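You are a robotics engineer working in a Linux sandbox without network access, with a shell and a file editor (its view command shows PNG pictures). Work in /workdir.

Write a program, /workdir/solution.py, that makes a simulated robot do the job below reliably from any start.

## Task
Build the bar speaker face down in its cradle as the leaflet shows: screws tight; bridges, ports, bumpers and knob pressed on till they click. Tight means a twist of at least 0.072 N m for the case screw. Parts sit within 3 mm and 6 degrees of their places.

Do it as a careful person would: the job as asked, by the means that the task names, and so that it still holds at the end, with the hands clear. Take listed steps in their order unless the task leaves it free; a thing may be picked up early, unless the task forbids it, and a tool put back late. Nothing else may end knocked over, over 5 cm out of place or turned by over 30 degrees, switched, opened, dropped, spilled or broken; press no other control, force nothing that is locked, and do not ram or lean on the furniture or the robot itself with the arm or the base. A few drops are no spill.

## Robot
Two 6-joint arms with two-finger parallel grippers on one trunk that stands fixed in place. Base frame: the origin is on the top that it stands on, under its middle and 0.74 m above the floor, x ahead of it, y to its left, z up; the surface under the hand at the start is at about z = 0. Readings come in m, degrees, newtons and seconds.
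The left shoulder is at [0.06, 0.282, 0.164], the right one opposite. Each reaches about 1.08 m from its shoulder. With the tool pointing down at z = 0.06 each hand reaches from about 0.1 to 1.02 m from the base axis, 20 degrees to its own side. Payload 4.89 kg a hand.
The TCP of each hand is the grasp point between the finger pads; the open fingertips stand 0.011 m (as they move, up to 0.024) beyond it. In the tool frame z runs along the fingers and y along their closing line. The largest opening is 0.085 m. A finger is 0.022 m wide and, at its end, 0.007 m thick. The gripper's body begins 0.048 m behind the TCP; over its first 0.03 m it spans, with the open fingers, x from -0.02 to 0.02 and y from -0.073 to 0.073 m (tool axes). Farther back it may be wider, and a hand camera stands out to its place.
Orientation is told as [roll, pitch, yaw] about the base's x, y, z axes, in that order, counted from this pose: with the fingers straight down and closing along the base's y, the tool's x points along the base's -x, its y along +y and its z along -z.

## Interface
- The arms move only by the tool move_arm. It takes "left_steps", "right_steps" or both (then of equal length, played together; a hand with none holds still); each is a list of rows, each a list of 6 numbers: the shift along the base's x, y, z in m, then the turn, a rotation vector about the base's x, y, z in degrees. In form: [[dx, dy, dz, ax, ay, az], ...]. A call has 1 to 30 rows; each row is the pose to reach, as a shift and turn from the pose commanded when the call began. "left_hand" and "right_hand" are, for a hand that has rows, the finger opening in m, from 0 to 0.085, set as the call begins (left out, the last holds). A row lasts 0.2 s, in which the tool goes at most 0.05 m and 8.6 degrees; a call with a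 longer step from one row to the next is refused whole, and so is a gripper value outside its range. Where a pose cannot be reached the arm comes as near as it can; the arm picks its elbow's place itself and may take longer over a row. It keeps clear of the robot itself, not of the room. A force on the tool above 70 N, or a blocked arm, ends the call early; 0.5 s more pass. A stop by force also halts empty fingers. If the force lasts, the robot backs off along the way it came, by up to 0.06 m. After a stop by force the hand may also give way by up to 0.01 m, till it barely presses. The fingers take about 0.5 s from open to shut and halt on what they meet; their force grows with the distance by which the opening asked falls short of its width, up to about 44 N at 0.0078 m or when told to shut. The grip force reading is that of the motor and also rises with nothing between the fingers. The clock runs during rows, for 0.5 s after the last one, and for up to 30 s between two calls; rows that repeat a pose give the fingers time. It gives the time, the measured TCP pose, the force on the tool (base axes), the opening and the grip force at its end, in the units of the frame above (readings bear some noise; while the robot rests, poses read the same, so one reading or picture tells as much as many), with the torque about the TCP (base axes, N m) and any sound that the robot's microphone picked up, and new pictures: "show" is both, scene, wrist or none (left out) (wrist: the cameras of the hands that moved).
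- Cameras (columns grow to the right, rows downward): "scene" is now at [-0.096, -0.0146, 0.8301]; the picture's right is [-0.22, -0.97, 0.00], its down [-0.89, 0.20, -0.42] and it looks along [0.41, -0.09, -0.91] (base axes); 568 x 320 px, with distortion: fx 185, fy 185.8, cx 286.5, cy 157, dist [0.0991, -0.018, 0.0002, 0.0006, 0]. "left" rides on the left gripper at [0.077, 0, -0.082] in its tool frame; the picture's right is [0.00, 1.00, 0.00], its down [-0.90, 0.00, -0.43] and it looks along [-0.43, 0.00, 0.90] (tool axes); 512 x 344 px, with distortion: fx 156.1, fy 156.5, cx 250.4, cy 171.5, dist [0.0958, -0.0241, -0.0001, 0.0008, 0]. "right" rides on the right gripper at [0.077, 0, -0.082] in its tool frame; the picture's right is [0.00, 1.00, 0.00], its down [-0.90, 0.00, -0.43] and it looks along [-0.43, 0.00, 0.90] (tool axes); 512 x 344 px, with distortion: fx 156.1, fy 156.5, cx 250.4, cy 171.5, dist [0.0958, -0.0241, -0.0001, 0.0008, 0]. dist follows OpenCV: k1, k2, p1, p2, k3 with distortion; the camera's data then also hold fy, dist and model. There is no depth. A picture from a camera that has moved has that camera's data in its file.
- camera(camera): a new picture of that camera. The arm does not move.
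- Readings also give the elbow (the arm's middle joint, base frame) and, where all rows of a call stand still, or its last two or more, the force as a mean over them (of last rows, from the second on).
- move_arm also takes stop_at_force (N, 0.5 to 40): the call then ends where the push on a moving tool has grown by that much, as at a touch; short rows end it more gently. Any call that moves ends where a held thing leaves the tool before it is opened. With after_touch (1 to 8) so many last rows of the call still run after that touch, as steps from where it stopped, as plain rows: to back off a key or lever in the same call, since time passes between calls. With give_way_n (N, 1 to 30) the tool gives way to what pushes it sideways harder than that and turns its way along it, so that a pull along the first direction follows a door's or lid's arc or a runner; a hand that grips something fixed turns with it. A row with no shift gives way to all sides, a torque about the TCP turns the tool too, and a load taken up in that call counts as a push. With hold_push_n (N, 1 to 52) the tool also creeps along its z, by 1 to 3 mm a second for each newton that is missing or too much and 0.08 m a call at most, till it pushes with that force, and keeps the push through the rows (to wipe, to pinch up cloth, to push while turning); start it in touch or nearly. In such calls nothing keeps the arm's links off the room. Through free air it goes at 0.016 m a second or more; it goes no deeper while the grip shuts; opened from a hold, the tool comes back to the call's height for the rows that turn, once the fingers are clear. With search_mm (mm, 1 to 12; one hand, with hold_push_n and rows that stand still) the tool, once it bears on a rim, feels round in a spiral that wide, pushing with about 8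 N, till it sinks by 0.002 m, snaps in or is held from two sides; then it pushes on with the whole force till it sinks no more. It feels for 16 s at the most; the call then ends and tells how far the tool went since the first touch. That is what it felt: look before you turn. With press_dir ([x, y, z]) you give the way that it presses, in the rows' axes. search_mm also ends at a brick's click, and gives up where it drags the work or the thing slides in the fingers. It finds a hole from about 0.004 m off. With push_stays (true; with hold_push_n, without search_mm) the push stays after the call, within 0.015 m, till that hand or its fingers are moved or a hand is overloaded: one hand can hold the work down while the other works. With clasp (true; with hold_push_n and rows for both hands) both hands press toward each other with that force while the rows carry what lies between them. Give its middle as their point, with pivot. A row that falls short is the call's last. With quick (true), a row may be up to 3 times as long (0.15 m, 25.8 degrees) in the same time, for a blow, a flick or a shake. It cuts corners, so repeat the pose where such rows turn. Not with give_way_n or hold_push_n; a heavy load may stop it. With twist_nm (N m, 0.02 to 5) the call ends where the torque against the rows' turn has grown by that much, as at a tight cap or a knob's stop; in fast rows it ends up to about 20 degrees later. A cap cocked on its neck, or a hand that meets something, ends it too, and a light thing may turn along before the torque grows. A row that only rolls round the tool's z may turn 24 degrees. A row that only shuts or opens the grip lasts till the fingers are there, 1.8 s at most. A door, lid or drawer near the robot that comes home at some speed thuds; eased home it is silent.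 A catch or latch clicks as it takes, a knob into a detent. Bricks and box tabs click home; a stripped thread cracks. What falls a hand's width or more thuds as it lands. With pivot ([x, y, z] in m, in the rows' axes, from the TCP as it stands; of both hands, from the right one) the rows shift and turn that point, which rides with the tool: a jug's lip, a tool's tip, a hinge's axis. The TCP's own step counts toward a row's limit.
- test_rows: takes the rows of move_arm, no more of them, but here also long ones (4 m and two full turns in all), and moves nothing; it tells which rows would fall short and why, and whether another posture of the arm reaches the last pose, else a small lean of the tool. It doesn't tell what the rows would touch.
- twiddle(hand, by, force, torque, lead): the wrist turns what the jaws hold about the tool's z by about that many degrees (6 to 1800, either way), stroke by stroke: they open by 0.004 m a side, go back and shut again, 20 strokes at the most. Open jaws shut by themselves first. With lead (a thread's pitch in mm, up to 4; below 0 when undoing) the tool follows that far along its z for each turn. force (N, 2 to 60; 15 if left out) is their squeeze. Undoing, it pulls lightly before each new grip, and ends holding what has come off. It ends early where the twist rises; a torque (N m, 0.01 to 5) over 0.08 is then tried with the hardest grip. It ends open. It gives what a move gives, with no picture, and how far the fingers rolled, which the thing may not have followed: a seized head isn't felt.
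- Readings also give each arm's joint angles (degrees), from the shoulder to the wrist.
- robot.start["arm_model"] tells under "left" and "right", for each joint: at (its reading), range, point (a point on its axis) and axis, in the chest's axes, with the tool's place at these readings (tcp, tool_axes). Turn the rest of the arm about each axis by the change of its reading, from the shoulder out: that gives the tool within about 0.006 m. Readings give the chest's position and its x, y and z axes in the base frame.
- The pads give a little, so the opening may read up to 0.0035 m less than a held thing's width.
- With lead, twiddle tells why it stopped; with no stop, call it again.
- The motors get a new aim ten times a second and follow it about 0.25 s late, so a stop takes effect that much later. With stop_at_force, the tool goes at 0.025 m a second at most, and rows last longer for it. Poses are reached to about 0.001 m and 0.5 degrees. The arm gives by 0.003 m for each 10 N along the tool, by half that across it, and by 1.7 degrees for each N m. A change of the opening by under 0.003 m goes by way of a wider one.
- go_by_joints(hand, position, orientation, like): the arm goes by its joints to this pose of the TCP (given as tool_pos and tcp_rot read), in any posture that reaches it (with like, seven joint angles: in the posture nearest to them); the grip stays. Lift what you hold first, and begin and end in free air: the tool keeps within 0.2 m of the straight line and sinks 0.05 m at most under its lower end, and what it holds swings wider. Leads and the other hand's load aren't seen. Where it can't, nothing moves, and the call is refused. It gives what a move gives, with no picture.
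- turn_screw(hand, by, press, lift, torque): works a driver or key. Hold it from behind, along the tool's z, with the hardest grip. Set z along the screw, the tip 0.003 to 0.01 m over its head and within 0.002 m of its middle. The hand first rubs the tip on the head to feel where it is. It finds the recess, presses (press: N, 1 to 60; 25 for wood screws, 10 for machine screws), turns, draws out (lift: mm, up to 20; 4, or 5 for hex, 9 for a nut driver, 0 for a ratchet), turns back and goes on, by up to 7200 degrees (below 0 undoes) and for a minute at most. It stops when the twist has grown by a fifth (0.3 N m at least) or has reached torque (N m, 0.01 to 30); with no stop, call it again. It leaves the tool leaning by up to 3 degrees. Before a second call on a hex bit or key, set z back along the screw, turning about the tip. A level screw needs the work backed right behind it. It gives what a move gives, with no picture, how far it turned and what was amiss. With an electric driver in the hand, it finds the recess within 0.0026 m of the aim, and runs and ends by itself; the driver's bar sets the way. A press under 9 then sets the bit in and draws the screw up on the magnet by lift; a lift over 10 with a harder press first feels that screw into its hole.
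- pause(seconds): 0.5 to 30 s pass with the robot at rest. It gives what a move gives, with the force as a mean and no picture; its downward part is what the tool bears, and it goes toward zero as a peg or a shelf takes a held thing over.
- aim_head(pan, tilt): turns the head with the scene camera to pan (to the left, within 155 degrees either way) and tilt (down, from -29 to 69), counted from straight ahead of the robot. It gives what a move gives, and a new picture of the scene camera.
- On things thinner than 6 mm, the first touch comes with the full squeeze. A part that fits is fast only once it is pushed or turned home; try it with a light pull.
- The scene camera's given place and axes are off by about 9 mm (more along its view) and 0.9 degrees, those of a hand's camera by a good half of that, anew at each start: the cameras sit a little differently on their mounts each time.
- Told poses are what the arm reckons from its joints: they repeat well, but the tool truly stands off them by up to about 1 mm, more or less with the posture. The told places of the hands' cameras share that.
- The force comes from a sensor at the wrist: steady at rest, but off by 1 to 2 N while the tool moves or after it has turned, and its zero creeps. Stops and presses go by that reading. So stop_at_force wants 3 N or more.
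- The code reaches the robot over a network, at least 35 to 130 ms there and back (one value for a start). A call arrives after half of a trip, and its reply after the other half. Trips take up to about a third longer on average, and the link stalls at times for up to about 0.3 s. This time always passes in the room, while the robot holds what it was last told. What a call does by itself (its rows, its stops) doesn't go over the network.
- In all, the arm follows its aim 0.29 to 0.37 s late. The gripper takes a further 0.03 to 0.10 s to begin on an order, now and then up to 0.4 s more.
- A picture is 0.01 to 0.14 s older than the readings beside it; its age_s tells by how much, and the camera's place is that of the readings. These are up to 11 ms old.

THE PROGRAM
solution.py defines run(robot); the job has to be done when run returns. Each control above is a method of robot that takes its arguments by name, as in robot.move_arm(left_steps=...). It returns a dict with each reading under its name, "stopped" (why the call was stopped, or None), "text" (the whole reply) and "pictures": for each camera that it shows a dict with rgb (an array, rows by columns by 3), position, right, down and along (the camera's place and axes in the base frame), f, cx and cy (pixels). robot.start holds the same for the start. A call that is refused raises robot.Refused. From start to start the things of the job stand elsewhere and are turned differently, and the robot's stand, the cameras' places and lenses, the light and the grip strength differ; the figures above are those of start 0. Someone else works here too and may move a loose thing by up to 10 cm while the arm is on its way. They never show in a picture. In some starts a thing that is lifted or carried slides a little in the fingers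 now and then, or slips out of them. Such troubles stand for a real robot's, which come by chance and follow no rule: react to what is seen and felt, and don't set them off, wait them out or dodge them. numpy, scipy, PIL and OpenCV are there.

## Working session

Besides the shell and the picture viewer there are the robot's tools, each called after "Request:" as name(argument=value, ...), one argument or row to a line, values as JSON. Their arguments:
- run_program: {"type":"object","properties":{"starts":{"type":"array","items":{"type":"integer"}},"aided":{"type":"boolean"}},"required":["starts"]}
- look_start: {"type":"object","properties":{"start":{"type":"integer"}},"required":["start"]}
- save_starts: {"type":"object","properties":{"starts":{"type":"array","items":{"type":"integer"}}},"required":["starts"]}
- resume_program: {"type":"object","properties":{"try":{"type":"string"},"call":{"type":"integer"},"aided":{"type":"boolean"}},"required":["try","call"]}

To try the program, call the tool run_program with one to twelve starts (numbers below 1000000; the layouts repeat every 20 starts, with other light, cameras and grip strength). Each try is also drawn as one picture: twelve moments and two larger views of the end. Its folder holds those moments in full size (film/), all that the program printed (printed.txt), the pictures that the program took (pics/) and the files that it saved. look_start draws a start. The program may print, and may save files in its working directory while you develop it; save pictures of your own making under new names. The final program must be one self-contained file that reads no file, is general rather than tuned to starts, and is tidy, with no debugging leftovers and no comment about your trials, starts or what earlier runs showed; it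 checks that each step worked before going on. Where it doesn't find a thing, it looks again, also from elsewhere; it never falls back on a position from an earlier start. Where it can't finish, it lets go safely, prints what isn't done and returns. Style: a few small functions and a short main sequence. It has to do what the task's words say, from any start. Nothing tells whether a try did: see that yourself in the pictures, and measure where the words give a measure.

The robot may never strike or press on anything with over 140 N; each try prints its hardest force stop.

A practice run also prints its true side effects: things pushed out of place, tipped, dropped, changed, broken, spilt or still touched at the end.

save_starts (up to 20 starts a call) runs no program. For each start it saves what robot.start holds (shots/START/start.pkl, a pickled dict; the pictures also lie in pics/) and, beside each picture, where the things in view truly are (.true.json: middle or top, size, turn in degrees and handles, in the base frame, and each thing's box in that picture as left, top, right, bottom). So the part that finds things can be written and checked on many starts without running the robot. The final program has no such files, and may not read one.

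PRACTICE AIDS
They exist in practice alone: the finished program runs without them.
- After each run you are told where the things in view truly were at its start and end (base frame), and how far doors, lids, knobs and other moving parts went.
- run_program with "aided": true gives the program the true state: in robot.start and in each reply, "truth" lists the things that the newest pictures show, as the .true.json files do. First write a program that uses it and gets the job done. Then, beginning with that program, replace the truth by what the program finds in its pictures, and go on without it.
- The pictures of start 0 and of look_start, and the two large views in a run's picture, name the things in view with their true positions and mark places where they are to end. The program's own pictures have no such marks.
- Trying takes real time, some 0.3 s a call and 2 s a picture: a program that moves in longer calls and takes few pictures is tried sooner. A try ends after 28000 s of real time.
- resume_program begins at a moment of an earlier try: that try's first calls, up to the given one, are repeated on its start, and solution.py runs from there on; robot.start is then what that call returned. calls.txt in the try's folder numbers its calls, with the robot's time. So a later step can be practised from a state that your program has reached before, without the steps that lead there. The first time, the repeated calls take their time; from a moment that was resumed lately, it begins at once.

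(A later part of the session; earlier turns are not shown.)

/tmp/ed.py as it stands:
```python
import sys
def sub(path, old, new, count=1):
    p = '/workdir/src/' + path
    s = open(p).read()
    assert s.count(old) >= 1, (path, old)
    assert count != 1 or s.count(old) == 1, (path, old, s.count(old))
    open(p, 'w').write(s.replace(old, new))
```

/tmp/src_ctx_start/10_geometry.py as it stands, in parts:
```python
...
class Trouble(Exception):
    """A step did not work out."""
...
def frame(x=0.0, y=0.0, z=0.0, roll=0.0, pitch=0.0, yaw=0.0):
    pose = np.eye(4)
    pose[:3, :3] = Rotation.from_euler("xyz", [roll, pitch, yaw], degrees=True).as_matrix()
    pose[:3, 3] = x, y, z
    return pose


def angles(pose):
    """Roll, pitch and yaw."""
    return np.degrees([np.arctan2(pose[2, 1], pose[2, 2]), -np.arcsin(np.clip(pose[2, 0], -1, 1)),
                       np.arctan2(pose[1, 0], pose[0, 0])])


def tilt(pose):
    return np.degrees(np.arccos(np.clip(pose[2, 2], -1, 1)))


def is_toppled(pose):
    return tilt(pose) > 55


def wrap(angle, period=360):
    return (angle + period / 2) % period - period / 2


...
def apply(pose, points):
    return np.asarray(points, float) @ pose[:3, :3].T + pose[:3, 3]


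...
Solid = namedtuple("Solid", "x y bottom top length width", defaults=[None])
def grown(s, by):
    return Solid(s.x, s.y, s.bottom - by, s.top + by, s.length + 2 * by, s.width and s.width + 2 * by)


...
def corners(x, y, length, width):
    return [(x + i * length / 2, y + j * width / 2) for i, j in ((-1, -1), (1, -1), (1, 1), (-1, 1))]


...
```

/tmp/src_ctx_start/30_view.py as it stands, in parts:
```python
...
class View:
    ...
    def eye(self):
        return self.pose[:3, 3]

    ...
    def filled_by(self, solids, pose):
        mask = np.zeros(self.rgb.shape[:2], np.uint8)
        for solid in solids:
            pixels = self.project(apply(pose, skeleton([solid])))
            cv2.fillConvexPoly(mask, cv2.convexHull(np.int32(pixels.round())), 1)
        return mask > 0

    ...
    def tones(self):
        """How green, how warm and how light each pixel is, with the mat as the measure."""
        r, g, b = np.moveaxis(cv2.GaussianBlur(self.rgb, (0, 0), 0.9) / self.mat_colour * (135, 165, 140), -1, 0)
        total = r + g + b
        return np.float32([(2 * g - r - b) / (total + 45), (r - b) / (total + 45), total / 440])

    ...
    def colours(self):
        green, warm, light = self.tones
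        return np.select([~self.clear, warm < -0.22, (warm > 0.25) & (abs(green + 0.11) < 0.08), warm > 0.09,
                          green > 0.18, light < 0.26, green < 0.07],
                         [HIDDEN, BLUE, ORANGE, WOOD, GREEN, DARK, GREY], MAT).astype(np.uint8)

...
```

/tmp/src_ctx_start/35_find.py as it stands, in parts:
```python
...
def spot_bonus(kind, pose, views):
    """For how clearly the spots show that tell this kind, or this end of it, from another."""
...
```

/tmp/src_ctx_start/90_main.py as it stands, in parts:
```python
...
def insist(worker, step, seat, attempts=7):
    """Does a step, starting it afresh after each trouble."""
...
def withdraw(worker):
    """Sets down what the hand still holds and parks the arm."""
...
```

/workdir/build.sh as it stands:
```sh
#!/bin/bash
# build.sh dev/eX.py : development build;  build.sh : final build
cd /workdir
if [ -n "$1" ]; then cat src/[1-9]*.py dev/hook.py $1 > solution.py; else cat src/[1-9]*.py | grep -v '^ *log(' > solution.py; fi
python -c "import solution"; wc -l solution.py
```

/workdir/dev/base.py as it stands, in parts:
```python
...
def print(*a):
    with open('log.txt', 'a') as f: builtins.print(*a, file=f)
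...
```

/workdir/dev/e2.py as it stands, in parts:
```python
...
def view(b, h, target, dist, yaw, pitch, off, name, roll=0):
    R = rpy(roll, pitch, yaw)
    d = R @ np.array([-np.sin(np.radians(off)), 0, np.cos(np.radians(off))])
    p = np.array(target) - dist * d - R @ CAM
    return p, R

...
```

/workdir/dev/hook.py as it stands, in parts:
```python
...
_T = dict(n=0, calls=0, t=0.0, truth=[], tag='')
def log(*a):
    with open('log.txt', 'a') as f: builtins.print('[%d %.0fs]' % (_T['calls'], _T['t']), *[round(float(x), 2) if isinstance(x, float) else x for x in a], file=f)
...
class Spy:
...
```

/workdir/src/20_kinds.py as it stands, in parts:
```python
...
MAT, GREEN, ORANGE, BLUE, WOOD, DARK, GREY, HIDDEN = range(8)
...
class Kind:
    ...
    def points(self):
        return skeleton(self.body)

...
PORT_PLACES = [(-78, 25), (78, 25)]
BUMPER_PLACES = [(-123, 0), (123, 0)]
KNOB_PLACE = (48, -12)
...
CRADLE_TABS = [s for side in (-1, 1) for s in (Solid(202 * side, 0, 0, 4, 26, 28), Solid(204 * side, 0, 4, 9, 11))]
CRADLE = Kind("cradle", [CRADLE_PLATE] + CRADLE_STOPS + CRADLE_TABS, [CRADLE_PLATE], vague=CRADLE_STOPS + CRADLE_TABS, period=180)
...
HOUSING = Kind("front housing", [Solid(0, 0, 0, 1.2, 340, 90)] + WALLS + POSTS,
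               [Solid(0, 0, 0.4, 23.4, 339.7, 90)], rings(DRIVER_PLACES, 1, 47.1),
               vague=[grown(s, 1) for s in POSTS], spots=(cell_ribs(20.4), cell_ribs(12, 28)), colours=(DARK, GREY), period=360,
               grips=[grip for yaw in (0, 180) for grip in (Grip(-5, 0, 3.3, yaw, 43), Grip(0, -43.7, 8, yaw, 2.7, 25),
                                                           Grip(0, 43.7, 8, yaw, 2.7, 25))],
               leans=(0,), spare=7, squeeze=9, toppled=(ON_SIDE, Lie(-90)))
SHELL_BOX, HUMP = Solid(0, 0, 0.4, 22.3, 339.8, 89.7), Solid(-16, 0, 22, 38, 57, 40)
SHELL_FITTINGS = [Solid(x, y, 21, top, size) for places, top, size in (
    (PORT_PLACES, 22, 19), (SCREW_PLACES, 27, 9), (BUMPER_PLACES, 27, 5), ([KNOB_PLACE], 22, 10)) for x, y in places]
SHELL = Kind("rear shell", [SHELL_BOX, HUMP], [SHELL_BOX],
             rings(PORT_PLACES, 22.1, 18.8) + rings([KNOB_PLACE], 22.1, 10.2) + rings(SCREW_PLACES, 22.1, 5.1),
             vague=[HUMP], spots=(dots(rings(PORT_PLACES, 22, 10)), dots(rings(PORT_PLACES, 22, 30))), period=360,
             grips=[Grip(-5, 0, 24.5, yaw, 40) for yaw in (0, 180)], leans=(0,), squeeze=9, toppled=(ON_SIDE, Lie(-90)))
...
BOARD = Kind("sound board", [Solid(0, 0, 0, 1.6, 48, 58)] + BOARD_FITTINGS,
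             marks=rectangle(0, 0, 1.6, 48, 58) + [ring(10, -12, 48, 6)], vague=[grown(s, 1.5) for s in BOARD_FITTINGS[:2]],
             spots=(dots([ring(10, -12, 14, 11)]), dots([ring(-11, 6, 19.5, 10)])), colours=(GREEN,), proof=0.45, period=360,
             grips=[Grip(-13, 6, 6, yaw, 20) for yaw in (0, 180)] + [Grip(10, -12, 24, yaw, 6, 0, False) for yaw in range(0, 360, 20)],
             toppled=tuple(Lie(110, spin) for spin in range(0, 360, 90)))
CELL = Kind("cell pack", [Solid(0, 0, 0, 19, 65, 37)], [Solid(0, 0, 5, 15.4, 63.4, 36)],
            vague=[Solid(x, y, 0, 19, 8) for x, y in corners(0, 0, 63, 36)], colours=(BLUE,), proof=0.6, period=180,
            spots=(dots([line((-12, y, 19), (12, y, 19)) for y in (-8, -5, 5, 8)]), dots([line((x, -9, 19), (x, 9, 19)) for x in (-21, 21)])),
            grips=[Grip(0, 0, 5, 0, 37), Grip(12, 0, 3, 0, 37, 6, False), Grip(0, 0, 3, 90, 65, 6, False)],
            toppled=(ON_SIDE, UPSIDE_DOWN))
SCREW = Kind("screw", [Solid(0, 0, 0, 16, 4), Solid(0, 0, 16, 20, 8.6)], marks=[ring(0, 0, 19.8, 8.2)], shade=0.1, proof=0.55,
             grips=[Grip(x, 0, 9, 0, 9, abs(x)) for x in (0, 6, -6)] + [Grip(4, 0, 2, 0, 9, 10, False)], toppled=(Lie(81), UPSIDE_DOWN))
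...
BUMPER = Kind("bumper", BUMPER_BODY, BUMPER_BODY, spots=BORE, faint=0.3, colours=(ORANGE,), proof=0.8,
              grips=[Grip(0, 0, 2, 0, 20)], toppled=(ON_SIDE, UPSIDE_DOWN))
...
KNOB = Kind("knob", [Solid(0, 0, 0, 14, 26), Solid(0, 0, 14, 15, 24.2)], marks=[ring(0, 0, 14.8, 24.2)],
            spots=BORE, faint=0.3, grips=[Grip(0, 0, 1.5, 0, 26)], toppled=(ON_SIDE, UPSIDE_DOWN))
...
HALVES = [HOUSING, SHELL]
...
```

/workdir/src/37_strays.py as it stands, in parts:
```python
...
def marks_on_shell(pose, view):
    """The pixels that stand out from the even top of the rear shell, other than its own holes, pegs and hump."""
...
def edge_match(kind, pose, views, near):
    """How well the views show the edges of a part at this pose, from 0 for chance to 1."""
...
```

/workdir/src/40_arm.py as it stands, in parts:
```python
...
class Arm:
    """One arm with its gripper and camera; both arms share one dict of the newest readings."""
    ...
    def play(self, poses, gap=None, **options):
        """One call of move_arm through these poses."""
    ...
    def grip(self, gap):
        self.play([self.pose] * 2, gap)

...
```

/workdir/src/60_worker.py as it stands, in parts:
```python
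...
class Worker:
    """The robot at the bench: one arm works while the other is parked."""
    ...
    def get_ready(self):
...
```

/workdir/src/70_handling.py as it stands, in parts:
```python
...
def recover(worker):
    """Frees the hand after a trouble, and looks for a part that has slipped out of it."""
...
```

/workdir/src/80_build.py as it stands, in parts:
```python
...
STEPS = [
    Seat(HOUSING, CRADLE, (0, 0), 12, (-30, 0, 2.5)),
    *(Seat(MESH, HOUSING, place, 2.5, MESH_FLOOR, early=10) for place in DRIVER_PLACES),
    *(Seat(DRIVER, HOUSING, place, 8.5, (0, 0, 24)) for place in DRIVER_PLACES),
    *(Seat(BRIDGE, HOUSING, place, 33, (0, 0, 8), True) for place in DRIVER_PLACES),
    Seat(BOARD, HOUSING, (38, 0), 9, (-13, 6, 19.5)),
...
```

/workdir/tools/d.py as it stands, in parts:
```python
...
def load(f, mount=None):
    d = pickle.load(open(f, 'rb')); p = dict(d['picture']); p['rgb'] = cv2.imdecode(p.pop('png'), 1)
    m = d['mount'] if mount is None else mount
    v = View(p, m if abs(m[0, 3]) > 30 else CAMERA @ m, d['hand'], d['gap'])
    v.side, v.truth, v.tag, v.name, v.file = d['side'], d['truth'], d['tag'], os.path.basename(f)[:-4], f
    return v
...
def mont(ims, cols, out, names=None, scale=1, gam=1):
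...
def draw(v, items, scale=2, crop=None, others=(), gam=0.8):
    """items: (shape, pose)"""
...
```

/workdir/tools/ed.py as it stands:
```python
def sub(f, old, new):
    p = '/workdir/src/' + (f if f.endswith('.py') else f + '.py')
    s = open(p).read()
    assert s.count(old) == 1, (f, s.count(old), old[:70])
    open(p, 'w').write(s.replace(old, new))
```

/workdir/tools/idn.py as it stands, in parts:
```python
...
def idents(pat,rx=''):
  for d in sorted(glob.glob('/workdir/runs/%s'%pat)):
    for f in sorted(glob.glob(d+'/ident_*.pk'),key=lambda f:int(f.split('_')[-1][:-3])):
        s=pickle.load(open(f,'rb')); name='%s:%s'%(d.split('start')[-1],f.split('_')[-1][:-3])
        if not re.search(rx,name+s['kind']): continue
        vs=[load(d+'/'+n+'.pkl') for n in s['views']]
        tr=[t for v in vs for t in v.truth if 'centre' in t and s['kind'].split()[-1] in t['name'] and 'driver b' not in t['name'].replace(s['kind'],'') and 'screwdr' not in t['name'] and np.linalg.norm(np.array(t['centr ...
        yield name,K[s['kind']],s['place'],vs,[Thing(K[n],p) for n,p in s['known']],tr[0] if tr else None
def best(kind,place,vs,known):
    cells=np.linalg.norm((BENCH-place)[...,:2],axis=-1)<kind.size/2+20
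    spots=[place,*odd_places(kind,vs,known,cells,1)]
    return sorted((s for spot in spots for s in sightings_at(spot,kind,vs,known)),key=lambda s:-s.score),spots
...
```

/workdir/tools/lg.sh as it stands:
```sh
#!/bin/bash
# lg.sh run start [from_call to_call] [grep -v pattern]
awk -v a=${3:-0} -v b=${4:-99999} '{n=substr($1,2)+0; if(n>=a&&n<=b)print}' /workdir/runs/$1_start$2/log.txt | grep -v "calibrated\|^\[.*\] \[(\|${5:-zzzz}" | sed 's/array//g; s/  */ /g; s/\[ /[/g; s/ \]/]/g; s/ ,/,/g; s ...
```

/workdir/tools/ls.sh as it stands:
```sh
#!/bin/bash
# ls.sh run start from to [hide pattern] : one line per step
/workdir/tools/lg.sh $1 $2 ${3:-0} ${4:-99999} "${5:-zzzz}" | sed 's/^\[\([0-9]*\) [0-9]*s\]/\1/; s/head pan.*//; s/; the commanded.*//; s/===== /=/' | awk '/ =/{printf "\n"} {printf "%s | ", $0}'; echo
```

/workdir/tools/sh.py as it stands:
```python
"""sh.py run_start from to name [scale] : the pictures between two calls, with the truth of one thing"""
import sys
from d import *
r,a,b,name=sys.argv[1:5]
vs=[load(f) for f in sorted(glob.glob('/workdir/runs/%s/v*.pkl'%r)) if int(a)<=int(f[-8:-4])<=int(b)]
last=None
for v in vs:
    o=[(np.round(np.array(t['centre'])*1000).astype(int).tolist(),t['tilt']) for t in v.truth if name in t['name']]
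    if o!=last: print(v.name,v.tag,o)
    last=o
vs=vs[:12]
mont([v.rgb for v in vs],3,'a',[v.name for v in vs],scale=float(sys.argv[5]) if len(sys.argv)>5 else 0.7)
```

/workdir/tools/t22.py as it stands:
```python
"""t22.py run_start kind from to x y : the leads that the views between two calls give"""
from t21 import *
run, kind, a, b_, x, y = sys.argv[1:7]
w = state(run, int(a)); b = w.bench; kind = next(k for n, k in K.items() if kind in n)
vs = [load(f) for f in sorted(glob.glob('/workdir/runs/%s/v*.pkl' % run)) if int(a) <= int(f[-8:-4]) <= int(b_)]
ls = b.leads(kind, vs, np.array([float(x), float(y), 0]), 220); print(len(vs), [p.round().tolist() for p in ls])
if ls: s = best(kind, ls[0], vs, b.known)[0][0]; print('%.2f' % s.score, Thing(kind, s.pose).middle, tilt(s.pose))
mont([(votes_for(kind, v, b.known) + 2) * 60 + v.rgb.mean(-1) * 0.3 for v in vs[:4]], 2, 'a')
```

View /workdir/v/a.png

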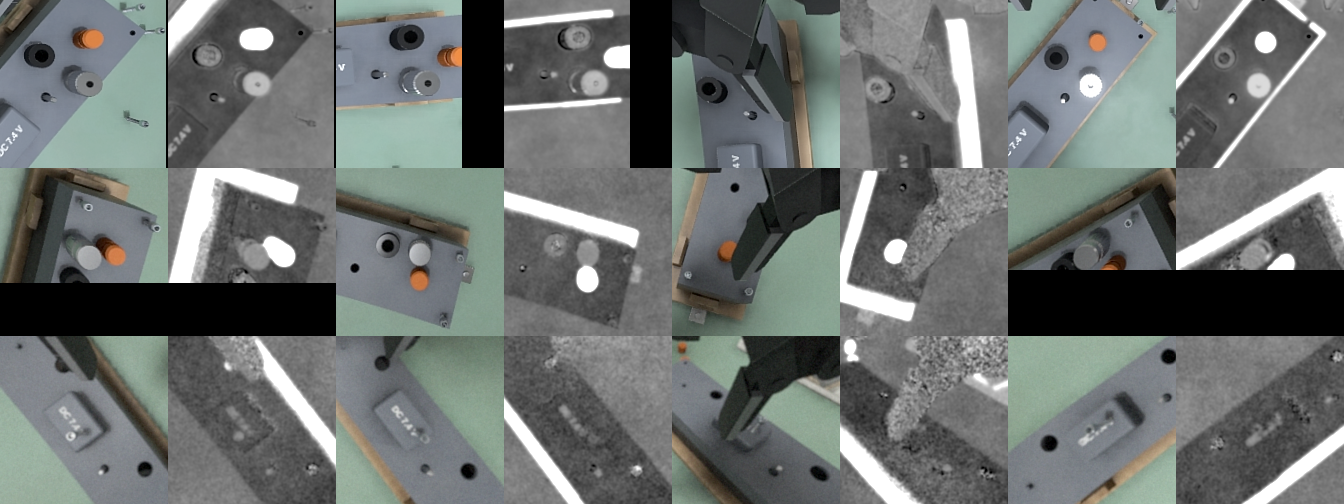

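```bash
cd /workdir/tools && cat > p.py <<'E'
from ed import sub
sub('37_strays', '''def marks_on_shell(pose, view):
    """The pixels that stand out from the even top of the rear shell, other than its own holes, pegs and hump."""
    light = view.tones[2]
    usual = cv2.medianBlur(np.uint8(np.clip(150 * light, 1, 255)), 31) / 150
    top = view.filled_by([grown(SHELL_BOX, -3)._replace(bottom=22, top=22.3)], pose)
    own = view.filled_by([grown(s, 2.5) for s in SHELL_FITTINGS + [HUMP]], pose)
    return top & ~own & (abs(np.log(light / usual + 1e-3)) > 0.12)
''', '''def marks_on_shell(kind, pose, view):
    """The pixels that stand out from the even top of the rear shell: a screw by its glints, larger parts by their hue."""
    _, warm, light = view.tones
    top = view.filled_by([grown(s, -3)._replace(bottom=s.top - 1, top=s.top) for s in SHELL.body], pose) & view.clear
    if kind is SCREW:
        usual = cv2.medianBlur(np.uint8(np.clip(150 * light, 1, 255)), 31) / 150
        own = view.filled_by([grown(s, 2.5) for s in SHELL_FITTINGS + [HUMP]], pose)
        return top & ~own & (abs(np.log(light / usual + 1e-3)) > 0.12)
    top &= view.colours == GREY
    return binary_opening(top & (warm > np.median(warm[top]) + 0.013), np.ones((4, 4))) if top.any() else top
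''')
sub('37_strays', '''    new, marks = alike.copy(), False
    for thing in known:
        filled = view.filled_by([grown(s, 2) for s in thing.kind.body], thing.pose) & view.clear
        if thing.kind is SHELL and kind is SCREW:
            marks = marks_on_shell(thing.pose, view)
        elif thing.kind in HALVES and kind.colours[0] == GREY and filled.any():
            filled &= light < 1.2 * np.percentile(light[filled], 85)
        elif thing.kind is CRADLE:
            filled = view.filled_by([grown(s, 2) for s in CRADLE_TABS], thing.pose)
        if kind.colours[0] in (GREY, *thing.kind.colours):
            new &= ~filled
    _, labels, sizes, _ = cv2.connectedComponentsWithStats(np.uint8(binary_opening(new | marks, np.ones((2, 2)))))
    lengths = np.hypot(sizes[:, cv2.CC_STAT_WIDTH], sizes[:, cv2.CC_STAT_HEIGHT]) * view.eye[2] / view.focus[0]
    return np.select([~(alike | marks), labels == 0, lengths[labels] < 2 * kind.size + 50], [-2, 0, 1], -2)
''', '''    new, is_grey = alike.copy(), kind.colours[0] == GREY
    for thing in known:
        filled = view.filled_by([grown(s, 2) for s in (CRADLE_TABS if thing.kind is CRADLE else thing.kind.body)], thing.pose)
        filled &= view.clear
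        if is_grey and thing.kind in HALVES and filled.any() and (thing.kind, kind) != (SHELL, SCREW):
            filled &= light < 1.2 * np.percentile(light[filled], 85)
        if is_grey or kind.colours[0] in thing.kind.colours:
            new &= ~filled
        if is_grey and thing.kind is SHELL:
            new |= marks_on_shell(kind, thing.pose, view)
    _, labels, sizes, _ = cv2.connectedComponentsWithStats(np.uint8(binary_opening(new, np.ones((2, 2)))))
    lengths = np.hypot(sizes[:, cv2.CC_STAT_WIDTH], sizes[:, cv2.CC_STAT_HEIGHT]) * view.eye[2] / view.focus[0]
    return np.select([~(alike | new), labels == 0, lengths[labels] < 2 * kind.size + 50], [-2, 0, 1], -2)
''')
E
python p.py; python t22.py 043_start220 knob 1362 1376 279 -100; python t22.py 043_start223 knob 1774 1788 370 -190;  cat t17.py; (timeout 560 python t17.py '04[03]_*' . 0 2 > /tmp/a0 2>&1 & timeout 560 python t17.py '04[03]_*' . 1 2 > /tmp/a1 2>&1; wait); cat /tmp/a0 /tmp/a1 | wc -l; cat /tmp/a0 /tmp/a1 | head -5
```

```text
4 [[291.0, -79.0, 77.0], [290.0, -57.0, 78.0], [268.0, -161.0, 70.0], [278.0, -142.0, 86.0], [254.0, -174.0, 61.0]]
-0.53 [286.05 -56.44  80.4 ] 0.0
4 [[319.0, -96.0, 69.0], [394.0, -339.0, 24.0], [413.0, -351.0, 19.0], [402.0, -367.0, 12.0], [434.0, -358.0, 20.0]]
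0.46 [319.96 -96.12  64.7 ] 0.0
"""t17.py runpat regex part parts : identify offline against the truth"""
from idn import *
import d
part, parts = int(sys.argv[3]), int(sys.argv[4]); seen = []
for name,kind,place,vs,known,t in idents(*sys.argv[1:3]):
    if not vs: continue
    run = vs[0].file.split('/')[-2]
    if sum(r == run and k is kind and np.linalg.norm(p - place) < 30 for r, k, p in seen) >= 3: continue
    seen.append((run, kind, place))
    if len(seen) % parts != part: continue
    t0 = time.time(); ss, spots = best(kind, place, vs, known); s = ss[0]
    fs = sorted(glob.glob(os.path.dirname(vs[0].file) + '/v*.pkl')); i = fs.index(vs[0].file)
    tr = [t for f in fs[max(0, i - 3):i + len(vs) + 1] for t in pickle.load(open(f, 'rb'))['truth'] if 'centre' in t and t['name'].split()[-1] == kind.name.split()[-1]]
    tr = [t for t in tr if np.linalg.norm(np.array(t['centre']) * 1000 - place) < 20 + 0.6 * kind.size and gap_to([x for x in known if x.kind is kind], np.array(t['centre']) * 1000) > 0]
    rim = []
    if kind is MESH: d.log = lambda *a: rim.append(a[1]); holes_bonus(s.pose, vs); d.log = lambda *a: None
    r = [x.score for x in ss if x.pose[:3,2]@s.pose[:3,2]<0.5][:1] or [-9]
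    if tr:
        t = tr[-1]; e = np.linalg.norm(apply(s.pose,(0,0,kind.points[:,2].max()/2))-np.array(t['centre'])*1000); dt = abs(tilt(s.pose) - t['tilt'])
        ok = s.score > 0.1 and e < 3 and (dt < 12 or kind in (BRIDGE, MESH) and abs(180 - tilt(s.pose) - t["tilt"]) < 12) and s.score - r[0] > 0.03
        print('ok' if ok else 'BAD', run[:3], name, kind.name[:5], int(t['centre'][2] * 1000), t['tilt'], '%.2f (%.2f) e%.0f t%.0f' % (s.score, r[0], e, dt), *rim, '%.0fs' % (time.time() - t0), flush=True)
    else: print('no' if s.score < -0.1 else 'FALSE', run[:3], name, kind.name[:5], "%.2f" % s.score, *rim, flush=True)
185
no 040 180:218 mesh  -0.38
no 040 180:243 mesh  -0.59
FALSE 040 180:300 mesh  0.63
ok 040 180:419 drive 12 180 0.37 (0.15) e1 t2 6s
ok 040 180:501 drive 12 180 0.50 (0.26) e1 t0 7s
```

```bash
cd /workdir/tools; cat /tmp/a0 /tmp/a1 | cut -d' ' -f1 | sort | uniq -c; cat /tmp/a0 /tmp/a1 | grep "BAD\|FALSE" | sort -k2,3; cat /tmp/a0 /tmp/a1 | grep "^ok" | awk '{print $4}' | sort | uniq -c
```

```text
      9 BAD
     11 FALSE
     91 no
     74 ok
FALSE 040 180:300 mesh  0.63
BAD 040 180:374 drive 15 172 0.21 (-0.04) e4 t8 7s
BAD 040 181:711 port 13 90 0.40 (0.20) e2 t17 5s
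FALSE 040 181:902 knob 0.33
BAD 040 182:517 screw 3 81 0.09 (-0.26) e1 t0 5s
FALSE 040 183:237 mesh  0.52
FALSE 040 185:214 mesh  0.73
FALSE 040 186:630 bumpe 0.96
FALSE 040 191:1635 knob 0.43
BAD 043 220:444 cell  19 90 0.67 (0.57) e3 t0 13s
BAD 043 220:484 cell  19 90 0.69 (0.39) e3 t0 12s
BAD 043 223:1066 sound 44 14 0.09 (0.03) e24 t14 49s
FALSE 043 223:1953 knob 0.38
FALSE 043 223:208 mesh  0.68
BAD 043 223:394 drive 37 118 -0.55 (-0.60) e32 t47 5s
FALSE 043 223:418 drive -0.07
FALSE 043 223:512 drive -0.03
FALSE 043 223:612 drive -0.05
BAD 043 224:439 cell  10 180 0.91 (0.73) e1 t180 11s
BAD 043 224:810 screw 77 81 -0.24 (-0.34) e28 t0 3s
      4 bridg
     15 bumpe
      2 cell
      8 drive
     13 mesh
      9 port
     20 screw
      3 sound
```

```bash
cd /workdir/tools && ./ls.sh 043 224 414 480 | cut -c1-700; ./ls.sh 043 223 1041 1100 | cut -c1-700; cat > t31.py <<'E'
from idn import *
ims=[]
for name,kind,place,vs,known,t in idents('04[0-3]_*','cell'):
    if not t: continue
    ss,_=best(kind,place,vs,known)
    up=next(s for s in ss if tilt(s.pose)<40); dn=next(s for s in ss if tilt(s.pose)>140)
    print(name,t['tilt'],'%.2f %.2f'%(up.score,dn.score),[round(float(spot_bonus(kind,up.pose,[v])),2) for v in vs],'%.2f %.2f'%(edge_match(kind,up.pose,vs,known),edge_match(kind,dn.pose,vs,known)))
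    if t['tilt']>170: ims+=[draw(v,[],2,(place,60)) for v in vs[:4]]
mont(ims,4,'a')
E
python t31.py
```

```text
414 TROUBLE INJECTED | 
414 =install cell pack | 414 LOST cell pack [467.52 424.81] [312.36 141.02 125.2] 30.4 | 439 TRUE [('blue cell pack' [443. 169. 10.] 180)] | 439 identify cell pack [442. 170. 9.] 4 score 0.91 [442.6 169.2 9.5] tilt 0 | 441 hold cell pack [443. 169.] left cost 3.2 [-0. -5.] True | 442 seen cell pack [0.41 0.24 0.29] sup 0.93 | 444 seen cell pack [-0.49 0.51 -0.03] sup 0.86 | 448 gripped 37.2 18.7 | 450 at seat 36.7 -90.0 | 452 touch [0.2 0.7 0.8] 0 | 458 top 0.4 0 | 460 NOTE done [(290 101 25 180)] | 
460 =install rear shell | 466 hold rear shell [460. -244.] right cost 5.0 [-0. 3.] True | 467 seen rear shell [-0.09 0.23 0.01] sup 0.83 | 469 seen rear shell [0.3 0.01 0.11] sup 0.80 | 473 gripped 39.9 20.6 | 475 at seat 39.9 90.0 | 477 touch [-0.08 0.56 0.8] 0 | 
1041 TROUBLE INJECTED | 
1041 =install sound board | 1041 LOST sound board [410.99 229.04] [343.33 69.33 125.1] 12.8 | 1066 TRUE [('sound board' [300. 48. 44.] 14)] | 1066 identify sound board [323. 46. 31.] 4 score 0.09 [295. 36.2 0.8] tilt 0 | 1078 TRUE [('front housing' [290. 20. 34.] 0) ('sound board' [300. 48. 44.] 14)] | 1078 identify sound board [285. 34. 29.] 4 score 0.87 [300. 41.3 20.2] tilt 21 | 1080 hold sound board [300. 41.] left cost 23.3 [16. 50.] False | 1081 seen sound board [0.36 0.01 -0.52] sup 0.90 | 1083 seen sound board [-0.09 -0.07 0.23] sup 0.88 | 1087 gripped 5.6 37.5 | 1093 set aside [424. 228.] Lie(tilt=0 spin=90) | 1096 hold sound board [424. 227.] left cost 3.3 [-0. 30.] True | 1097 see
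183:935 15 1.05 0.77 [0.3, 0.3, 0.3, 0.3] 0.81 0.70
205:391 0 1.13 0.74 [0.3, 0.3, 0.3] 0.81 0.64
205:383 0 1.12 0.73 [0.3, 0.3, 0.3] 0.80 0.63
205:423 180 0.98 0.73 [0.04, -0.28, -0.25, -0.01] 0.82 0.59
220:444 90 0.46 0.48 [-0.13, 0.29, -0.27, 0.3] 0.53 0.51
220:484 90 0.40 0.22 [0.3, 0.13, -0.05, 0.3] 0.43 0.31
220:524 0 1.18 0.80 [0.3, 0.3, 0.3, 0.3] 0.85 0.68
224:439 180 0.91 0.73 [0.03, -0.3, -0.3, -0.28] 0.82 0.60
```

View /workdir/v/a.png

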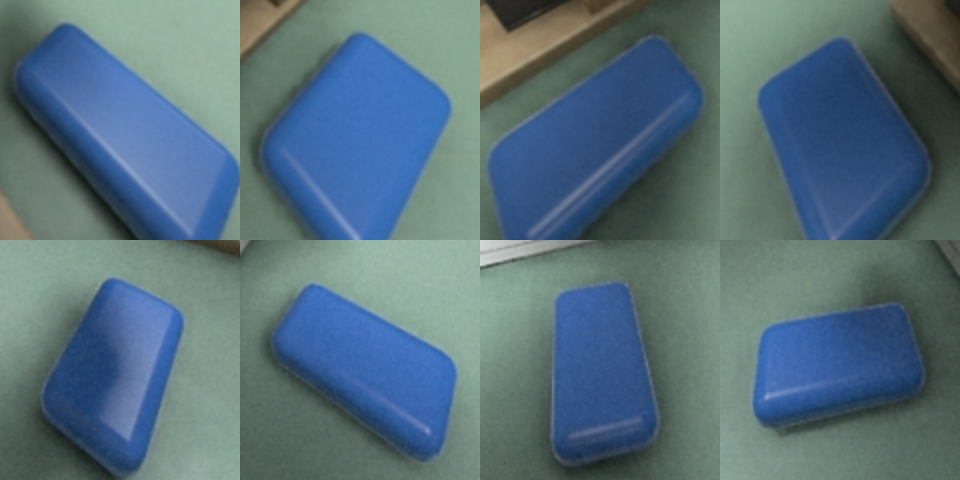

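```bash
cd /workdir/tools && cat > p.py <<'E'
from ed import sub
sub('20_kinds', '''[Solid(0, 0, 5, 15.4, 63.4, 36)],
            vague=[Solid(x, y, 0, 19, 8) for x, y in corners(0, 0, 63, 36)], colours=(BLUE,), proof=0.6, period=180,''', '''[Solid(0, 0, 4, 15, 63.4, 36), Solid(0, 0, 0.5, 18.5, 57, 29)],
            vague=[Solid(x, y, 0, 19, 8) for x, y in corners(0, 0, 63, 36)], colours=(BLUE,), proof=0.6, faint=0.15, period=180,''')
sub('30_view', "outline = kind.body if is_toppled(pose) else kind.outline", "outline = kind.body if is_toppled(pose) and kind is not CELL else kind.outline")
E
python p.py; sed -i "s/print(name,t\['tilt'\],/print(name,t['tilt'],'best %.2f %.0f'%(ss[0].score,tilt(ss[0].pose)),(apply(ss[0].pose,(0,0,9.5))-np.array(t['centre'])*1000).round(1),/" t31.py; python t31.py; cat ../dev/e30.py; grep -l "spoil\|SPOIL" ../runs/03*/log.txt; grep -h "NOTE" ../runs/03[3-7]*/log.txt | grep "180)" | cut -c1-200 | head
```

```text
183:935 15 best 0.97 8 [ 1.  -1.1  0.7] 0.97 0.85 [0.15, 0.05, 0.3, 0.3] 0.77 0.77
205:391 0 best 1.12 0 [ 0.8 -0.1 -0.5] 1.12 0.98 [0.21, 0.3, 0.28] 0.81 0.81
205:383 0 best 1.11 0 [ 1.1 -0.1 -0.5] 1.11 0.97 [0.21, 0.3, 0.27] 0.80 0.80
205:423 180 best 1.03 180 [ 1.7 -0.2 -0.5] 0.91 1.03 [-0.17, -0.3, -0.3, -0.19] 0.81 0.81
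220:444 90 best 0.99 90 [ 0.8  0.7 -0.5] 0.30 0.42 [-0.08, -0.3, -0.27, -0.26] 0.46 0.46
220:484 90 best 1.03 90 [ 1.2  0.  -0.5] 0.10 0.21 [-0.06, -0.3, -0.22, -0.3] 0.30 0.30
220:524 0 best 1.18 0 [ 0.9  0.4 -0.5] 1.18 1.03 [0.11, 0.3, 0.3, 0.3] 0.85 0.85
224:439 180 best 1.01 180 [-0.4  0.1 -0.5] 0.86 1.01 [-0.17, -0.3, -0.3, -0.3] 0.80 0.80

import os
def run(robot):
    global hands_on
    try:
        worker = Worker(Spy(robot)); worker.get_ready(); b = worker.bench; start = int(os.getcwd().split('start')[-1]); real = hands_on
        def truth(kind): return [(*(np.array(t['centre']) * 1000).round().astype(int).tolist(), t['tilt']) for t in _T['truth'] if t['name'].split()[-1] == kind.name.split()[-1] and 'centre' in t]
        def spoil(kind, spin, to):
            """rolls an upright part over"""
            global hands_on
            def hands_on(thing):
                now = 0 if tilt(thing.pose) < 55 else -90
                lie = max([Lie(now, spin), Lie(now, spin + 180)], key=lambda lie: kind.resting((0, 0, 0), 0, lie)[2, :3] @ thing.pose[2, :3] + 0.01 * (lie.spin == spin))
                for grip, lean, _ in toppled_grips(kind, lie)[:1]:
                    yield grip, lean, inverse(kind.resting((0, 0, 0), 0, lie)) @ hand_on(grip, lean), Lie(to, lie.spin)
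            log('===== spoil', kind.name, to)
            try: pick_up(worker, worker.find(kind), [])
            finally: hands_on = real
            worker.load.origin = worker.load.origin @ frame(roll=180); set_aside(worker)
        for i, seat in enumerate(STEPS[:10]):
            try:
                if i in (1, 2): spoil(MESH, 90, -100)
                if i == 5: spoil(BRIDGE, 0, -100)
                if i == 7: spoil(BOARD, start % 4 * 90, -100)
                if i == 8: spoil(CELL, 90, -81); spoil(CELL, 90, -165)
            except Trouble as e: log('TROUBLE', e); recover(worker)
            try: insist(worker, install, seat, 3)
            except Trouble as e: log('NOTE GAVE UP', e); recover(worker)
            worker.arm.look(); log('NOTE done', truth(seat.kind))
        worker.use(None)
    except Exception: log('CRASH', traceback.format_exc())
../runs/037_start141/log.txt
../runs/037_start142/log.txt
[1403 2048s] NOTE GAVE UP the port is out of reach [(518, 226, 11, 180)]
[293 399s] NOTE done [(289, 33, 18, 180), (132, 285, 3, 0)]
[432 599s] NOTE done [(291, 32, 18, 180), (132, 285, 3, 0)]
[634 911s] NOTE done [(291, 32, 50, 180), (217, 196, 4, 0)]
[661 953s] NOTE done [(290, 32, 50, 180), (290, -192, 50, 0)]
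```

```bash
cd /workdir/tools && ./ls.sh 037 141 490 900 'ripple\|in hand\|seen' | cut -c1-520; python sh.py 037_start141 520 560 bridge 0.7
```

```text
494 set aside [424. 108.] Lie(tilt=0 spin=90) | 496 hold driver [424. 108.] left cost 3.3 [-0. -30.] True | 503 gripped 35.7 13.6 | 507 at seat ([-0.3 -0. 0.3 0.4 0.] 1.0) 35.7 -90.0 | 509 touch [-0.34 0.06 -4.3] 0 | 515 top -4.2 0 | 521 TROUBLE the driver does not sit in its place | 
521 =install driver | 527 set aside [424. 108.] Lie(tilt=0 spin=90) | 529 hold driver [424. 108.] left cost 3.3 [-0. -30.] True | 536 gripped 35.2 13.2 | 540 at seat ([-0.3 0. 0.1 0.2 -0.] 1.0) 35.2 -90.0 | 542 touch [-0.54 -0.64 -4.9] 0 | 548 top -4.4 0 | 554 TROUBLE the driver does not sit in its place | 554 NOTE GAVE UP the driver does not sit in its place | 560 set aside [424. 108.] Lie(tilt=0 spin=90) | 561 NOTE done [(290 32 33 0) (423 108 12 0)] | 
561 =spoil bridge -100 | 567 hold bridge [474. 178.] right cost 44.6 [60. 114.] False | 574 gripped 16.3 14.8 | 583 set aside [424. -231.94] Lie(tilt=-100 spin=0) | 611 TRUE [('driver bridge' [424. -187. 4.] 180)] | 611 identify bridge [424. -186. 4.] 4 score 0.88 [424.4 -186.5 4.] tilt 0 | 
611 =install bridge | 613 hold bridge [424. -187.] right cost 3.7 [-0. 90.] True | 620 gripped 16.1 14.6 | 624 at seat ([-0.6 0.2 1.2 1.4 -0.] 0.8) 16.1 90.0 | 626 touch [0.61 -0.1 0.3] 1 | 632 top 0.5 1 | 634 NOTE done [(291 32 50 180) (217 196 4 0)] | 
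634 =install bridge | 640 hold bridge [217. 196.] left cost 4.5 [-0. -85.] True | 647 gripped 16.1 14.8 | 651 at seat ([-0.1 -0.1 0.2 -4.5 -0.2] 0.64) 16.1 -90.0 | 653 touch [-0.44 -0.33 1.9] 1 | 659 top 0.2 1 | 661 NOTE done [(290 32 50 180) (290 -192 50 0)] | 
661 =spoil sound board -100 | 663 hold sound board [369. 212.] left cost 132.0 [60. -101.] False | 669 MET SOMETHING 62.1 0.1 | 670 MISSED | 696 TRUE [('sound board' [368. 212. 24.] 0)] | 696 identify sound board [368. 212. 1.] 4 score 1.11 [368.7 212. 0.8] tilt 0 | 696 TROUBLE the sound board is not where it was | 
696 =install sound board | 698 hold sound board [369. 212.] left cost 2.4 [-0. -11.] True | 705 gripped 20.0 17.0 | 709 at seat ([-0.7 -0.1 -0.5 0.9 0.1] 0.97) 20.0 -90.0 | 711 touch [0.73 0.19 1.7] 0 | 717 top 0.1 0 | 719 NOTE done [(290 -118 45 0)] | 
719 =spoil cell pack -81 | 721 hold cell pack [298. 198.] left cost 38.5 [60. 9.] False | 728 gripped 70.4 21.6 | 729 MISSED | 753 TRUE [('blue cell pack' [297. 197. 10.] 0)] | 753 identify cell pack [297. 198. 10.] 4 score 1.18 [297.8 197.8 9.5] tilt 0 | 753 TROUBLE the cell pack is not where it was | 
753 =install cell pack | 755 hold cell pack [298. 198.] left cost 3.0 [-0. -96.] True | 762 gripped 36.8 16.9 | 766 at seat ([-0.8 0. 0.8 -1.5 -0.1] 0.95) 36.8 -90.0 | 768 touch [0.57 -0.42 0.5] 0 | 774 top 0.0 0 | 776 NOTE done [(290 -51 25 0)] | 
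776 =install rear shell | 782 hold rear shell [370. -370.] right cost 4.3 [-0. -0.] True | 789 gripped 40.0 17.7 | 793 at seat ([0.4 0.2 -0.3 0.1 0.1] 0.99) 40.0 -90.0 | 795 touch [-0.17 -0.01 0.6] 0 | 801 top 0.5 0 | 803 NOTE done [(290 -80 55 0)] | 
v0530 look_again [([473, 177, 4], 0), ([217, 196, 4], 0)]
```

View /workdir/v/a.png

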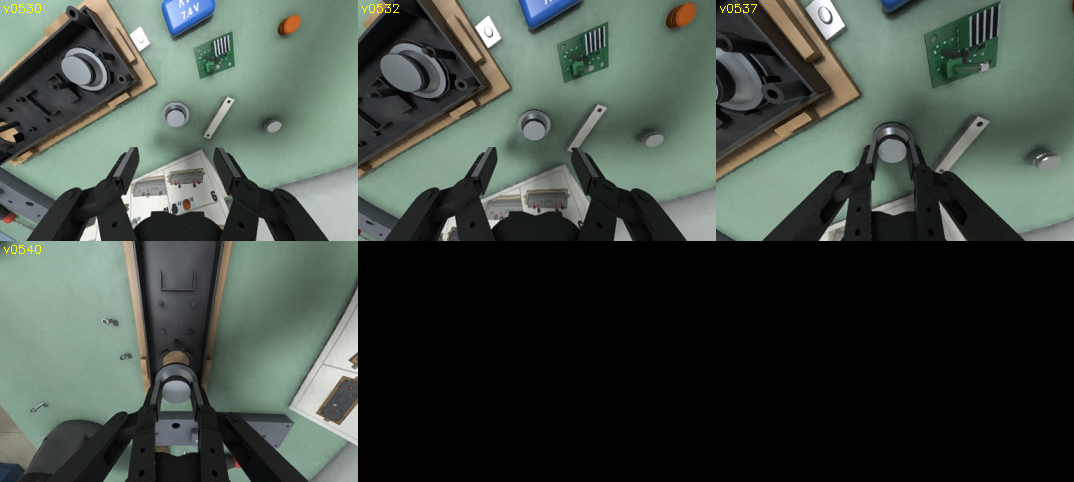

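```bash
cd /workdir/tools && cat > chk.py <<'E'
"""chk.py run : last true pose of each built part against its seat (aided runs)"""
from d import *
for r in sorted(sum((glob.glob('/workdir/runs/%s_start*'%a) for a in sys.argv[1:]),[])):
    last={}; H=None
    fs=sorted(glob.glob(r+'/state_*.pk'),key=lambda f:int(f.split('_')[-1][:-3])); built=dict(pickle.load(open(fs[-1],'rb'))['built'])
    for f in sorted(glob.glob(r+'/v*.pkl')):
        T=pickle.load(open(f,'rb'))['truth']
        for t in T:
            if t['name']=='front housing': H=frame(*np.array(t['centre'][:2])*1000,12,yaw=t['yaw'])
        for i,s in enumerate(STEPS[1:]):
            if H is None: break
            c=apply(H,(*s.place,s.z+23.4*(s.host is SHELL)+s.kind.points[:,2].max()/2))
            for t in T:
                if 'centre' in t and t['name'].split()[-1]==s.kind.name.split()[-1] and np.linalg.norm(np.array(t['centre'])*1000-c)<12:
                    last[i]=(s.kind.name,np.array(t['centre'])*1000-c+(0,0,4.6*(s.kind is SCREW)),t['tilt'],wrap(t['yaw']-angles(H)[2],s.kind.period) if s.kind.period else 0)
    bad=[(n,e.round(1),t,y) for n,e,t,y in last.values() if np.linalg.norm(e)>2.2 or t>2 or abs(y)>2]
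    print(r.split('/')[-1],'unseen:',[s.kind.name for i,s in enumerate(STEPS[1:]) if i not in last],'off:',bad)
E
python chk.py 038 041 042 | cut -c1-260
```

```text
038_start166 unseen: ['cell pack', 'rear shell', 'screw', 'screw', 'screw', 'screw', 'bumper', 'bumper', 'port', 'port', 'knob'] off: []
038_start169 unseen: ['knob'] off: []
038_start171 unseen: ['screw', 'bumper', 'bumper', 'port', 'port', 'knob'] off: [('screw', array([ 0.8,  0.7, 11.7]), 0, 0), ('screw', array([-1.4, -1.1, 11.7]), 0, 0), ('screw', array([ 0.4,  1.1, 11.7]), 0, 0)]
038_start172 unseen: ['knob'] off: []
038_start174 unseen: ['knob'] off: [('bumper', array([ 2. , -1. ,  0.3]), 0, 0)]
038_start176 unseen: ['knob'] off: []
038_start177 unseen: ['knob'] off: []
038_start179 unseen: ['port', 'knob'] off: []
041_start200 unseen: ['bumper', 'knob'] off: []
041_start201 unseen: ['bumper', 'port', 'knob'] off: []
041_start202 unseen: ['screw', 'bumper', 'bumper', 'port', 'port', 'knob'] off: []
041_start203 unseen: ['knob'] off: []
041_start204 unseen: ['knob'] off: []
041_start205 unseen: ['cell pack', 'rear shell', 'screw', 'screw', 'screw', 'screw', 'bumper', 'bumper', 'port', 'port', 'knob'] off: []
041_start206 unseen: ['knob'] off: [('bumper', array([ 1. , -2. ,  0.3]), 0, 0)]
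041_start207 unseen: ['knob'] off: []
041_start208 unseen: ['knob'] off: []
041_start210 unseen: ['knob'] off: [('bumper', array([2. , 1. , 0.3]), 0, 0)]
041_start211 unseen: ['screw', 'bumper', 'bumper', 'port', 'port', 'knob'] off: []
041_start213 unseen: ['knob'] off: []
042_start202 unseen: ['knob'] off: [('bumper', array([ 2. , -2. ,  0.3]), 0, 0)]
042_start205 unseen: ['knob'] off: [('cell pack', array([1., 0., 1.]), 180, np.float64(0.0)), ('bumper', array([ 1. , -2. ,  0.3]), 0, 0)]
042_start211 unseen: ['bumper', 'knob'] off: [('bumper', array([ 1. , -2. ,  0.3]), 0, 0)]
042_start214 unseen: ['knob'] off: [('bumper', array([ 1. , -2. ,  0.3]), 0, 0)]
042_start215 unseen: ['knob'] off: [('bumper', array([ 1. , -2. ,  0.3]), 0, 0)]
042_start219 unseen: ['port', 'knob'] off: [('bumper', array([ 1. , -2. ,  0.3]), 0, 0)]
```

```bash
cd /workdir && sed -i 's/BUMPER_PLACES = \[(-123, 0), (123, 0)\]/BUMPER_PLACES = [(-122.4, 0), (122.4, 0)]/' src/20_kinds.py && cat > dev/e33.py <<'E'

import os
_follow = Arm.follow
_find = Worker.find
class GiveUp(Exception): pass
def find(worker, kind):
    try: return _find(worker, kind)
    except Trouble as t:
        if 'was found' in str(t): raise GiveUp(t)
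        raise
Worker.find = find
def run(robot):
    worker = Worker(Spy(robot)); rng = np.random.default_rng(int(os.getcwd().split('start')[-1])); n = [0]
    def follow(arm, poses, gap=None, rest=0):
        load = worker.load
        if load and len(poses) > 4 and sys._getframe(1).f_code.co_name == 'travel' and n[0] < 1 and rng.random() < (0.3 if load.kind in (SCREW, BUMPER) else 0.9 if load.kind in (BOARD, CELL, KNOB, HOUSING, SHELL) else 0.5):
            n[0] += 1; k = int(rng.integers(2, min(len(poses) - 1, 16)))
            _follow(arm, poses[:k]); arm.play(poses[k:k + 2], load.width + 5); arm.grip(load.width - load.kind.squeeze)
            raise Trouble('INJECTED')
        _follow(arm, poses, gap, rest)
    Arm.follow = follow
    def truth(kind): return [(*(np.array(t['centre']) * 1000).round().astype(int).tolist(), t['tilt']) for t in _T['truth'] if t['name'].split()[-1] == kind.name.split()[-1] and 'centre' in t]
    try:
        worker.get_ready()
        for seat in STEPS:
            n[0] = 0
            try: insist(worker, install, seat, 4)
            except (Trouble, GiveUp) as t:
                log('NOTE GAVE UP', t, truth(seat.kind)); print('GAVE UP', t)
                if seat.kind in HALVES or worker.arm.knocks > 1: break
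                worker.bench.loose.sort(key=lambda t: t is worker.bench.loose[0] if worker.bench.loose else 0)
                try: recover(worker)
                except Trouble as t: log('NOTE STUCK', t); break
        withdraw(worker)
    except Exception: log('CRASH', traceback.format_exc()); print('CRASH')
E
sed -i 's/worker.bench.loose.sort(key=lambda t: t is worker.bench.loose\[0\] if worker.bench.loose else 0)/worker.bench.loose = worker.bench.loose[1:] + worker.bench.loose[:1]/' dev/e33.py; ./build.sh dev/e33.py; cd tools; cat t11.py | head -30
```

```text
1940 solution.py
"""first survey vs truth"""
from d import *
ims = []; names = []
for r in sys.argv[2:]:
    w = mock(r); T = {}
    for v in w.views:
        for t in v.truth:
            if 'centre' in t and -0.7 < t['centre'][1] < 0.8: T[t['name'], tuple((np.array(t['centre'][:2]) * 100).round())] = np.array(t['centre']) * 1000
    fp = [t for t in w.bench.loose if not any(t.kind.name.split()[-1] == n.split()[-1] and np.linalg.norm(p[:2] - t.pose[:2, 3]) < 6 for (n, _), p in T.items())]
    fn = [(n, p) for (n, _), p in T.items() if any(k.name.split()[-1] == n.split()[-1] for k in SMALL_PARTS + HALVES + [SCREW]) and not any(t.kind.name.split()[-1] == n.split()[-1] and np.linalg.norm(p[:2] - t.pose[:2, 3]) < 6 for t in w.bench.loose)]
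    print(r, 'FALSE', [(t.kind.name, *t.pose[:2, 3].astype(int).tolist()) for t in fp], 'MISSED', [(n, *p[:2].astype(int).tolist()) for n, p in fn])
    for n, p in [('F ' + t.kind.name, t.middle) for t in fp] + fn:
        for v in sorted(w.views, key=lambda v: np.linalg.norm(v.eye - p) + 500 * (not v.sees(p)))[:2]:
            v.rgb0 = v.rgb; v.rgb = v.rgb * np.where(v.clear[..., None], 1, (1, 0.6, 1))
            ims.append(draw(v, [], 2, (p, 30))); names.append(r[-3:] + n[-9:]); v.rgb = v.rgb0
pickle.dump((ims, names), open('/tmp/m%s.pk' % sys.argv[1], 'wb'))
```

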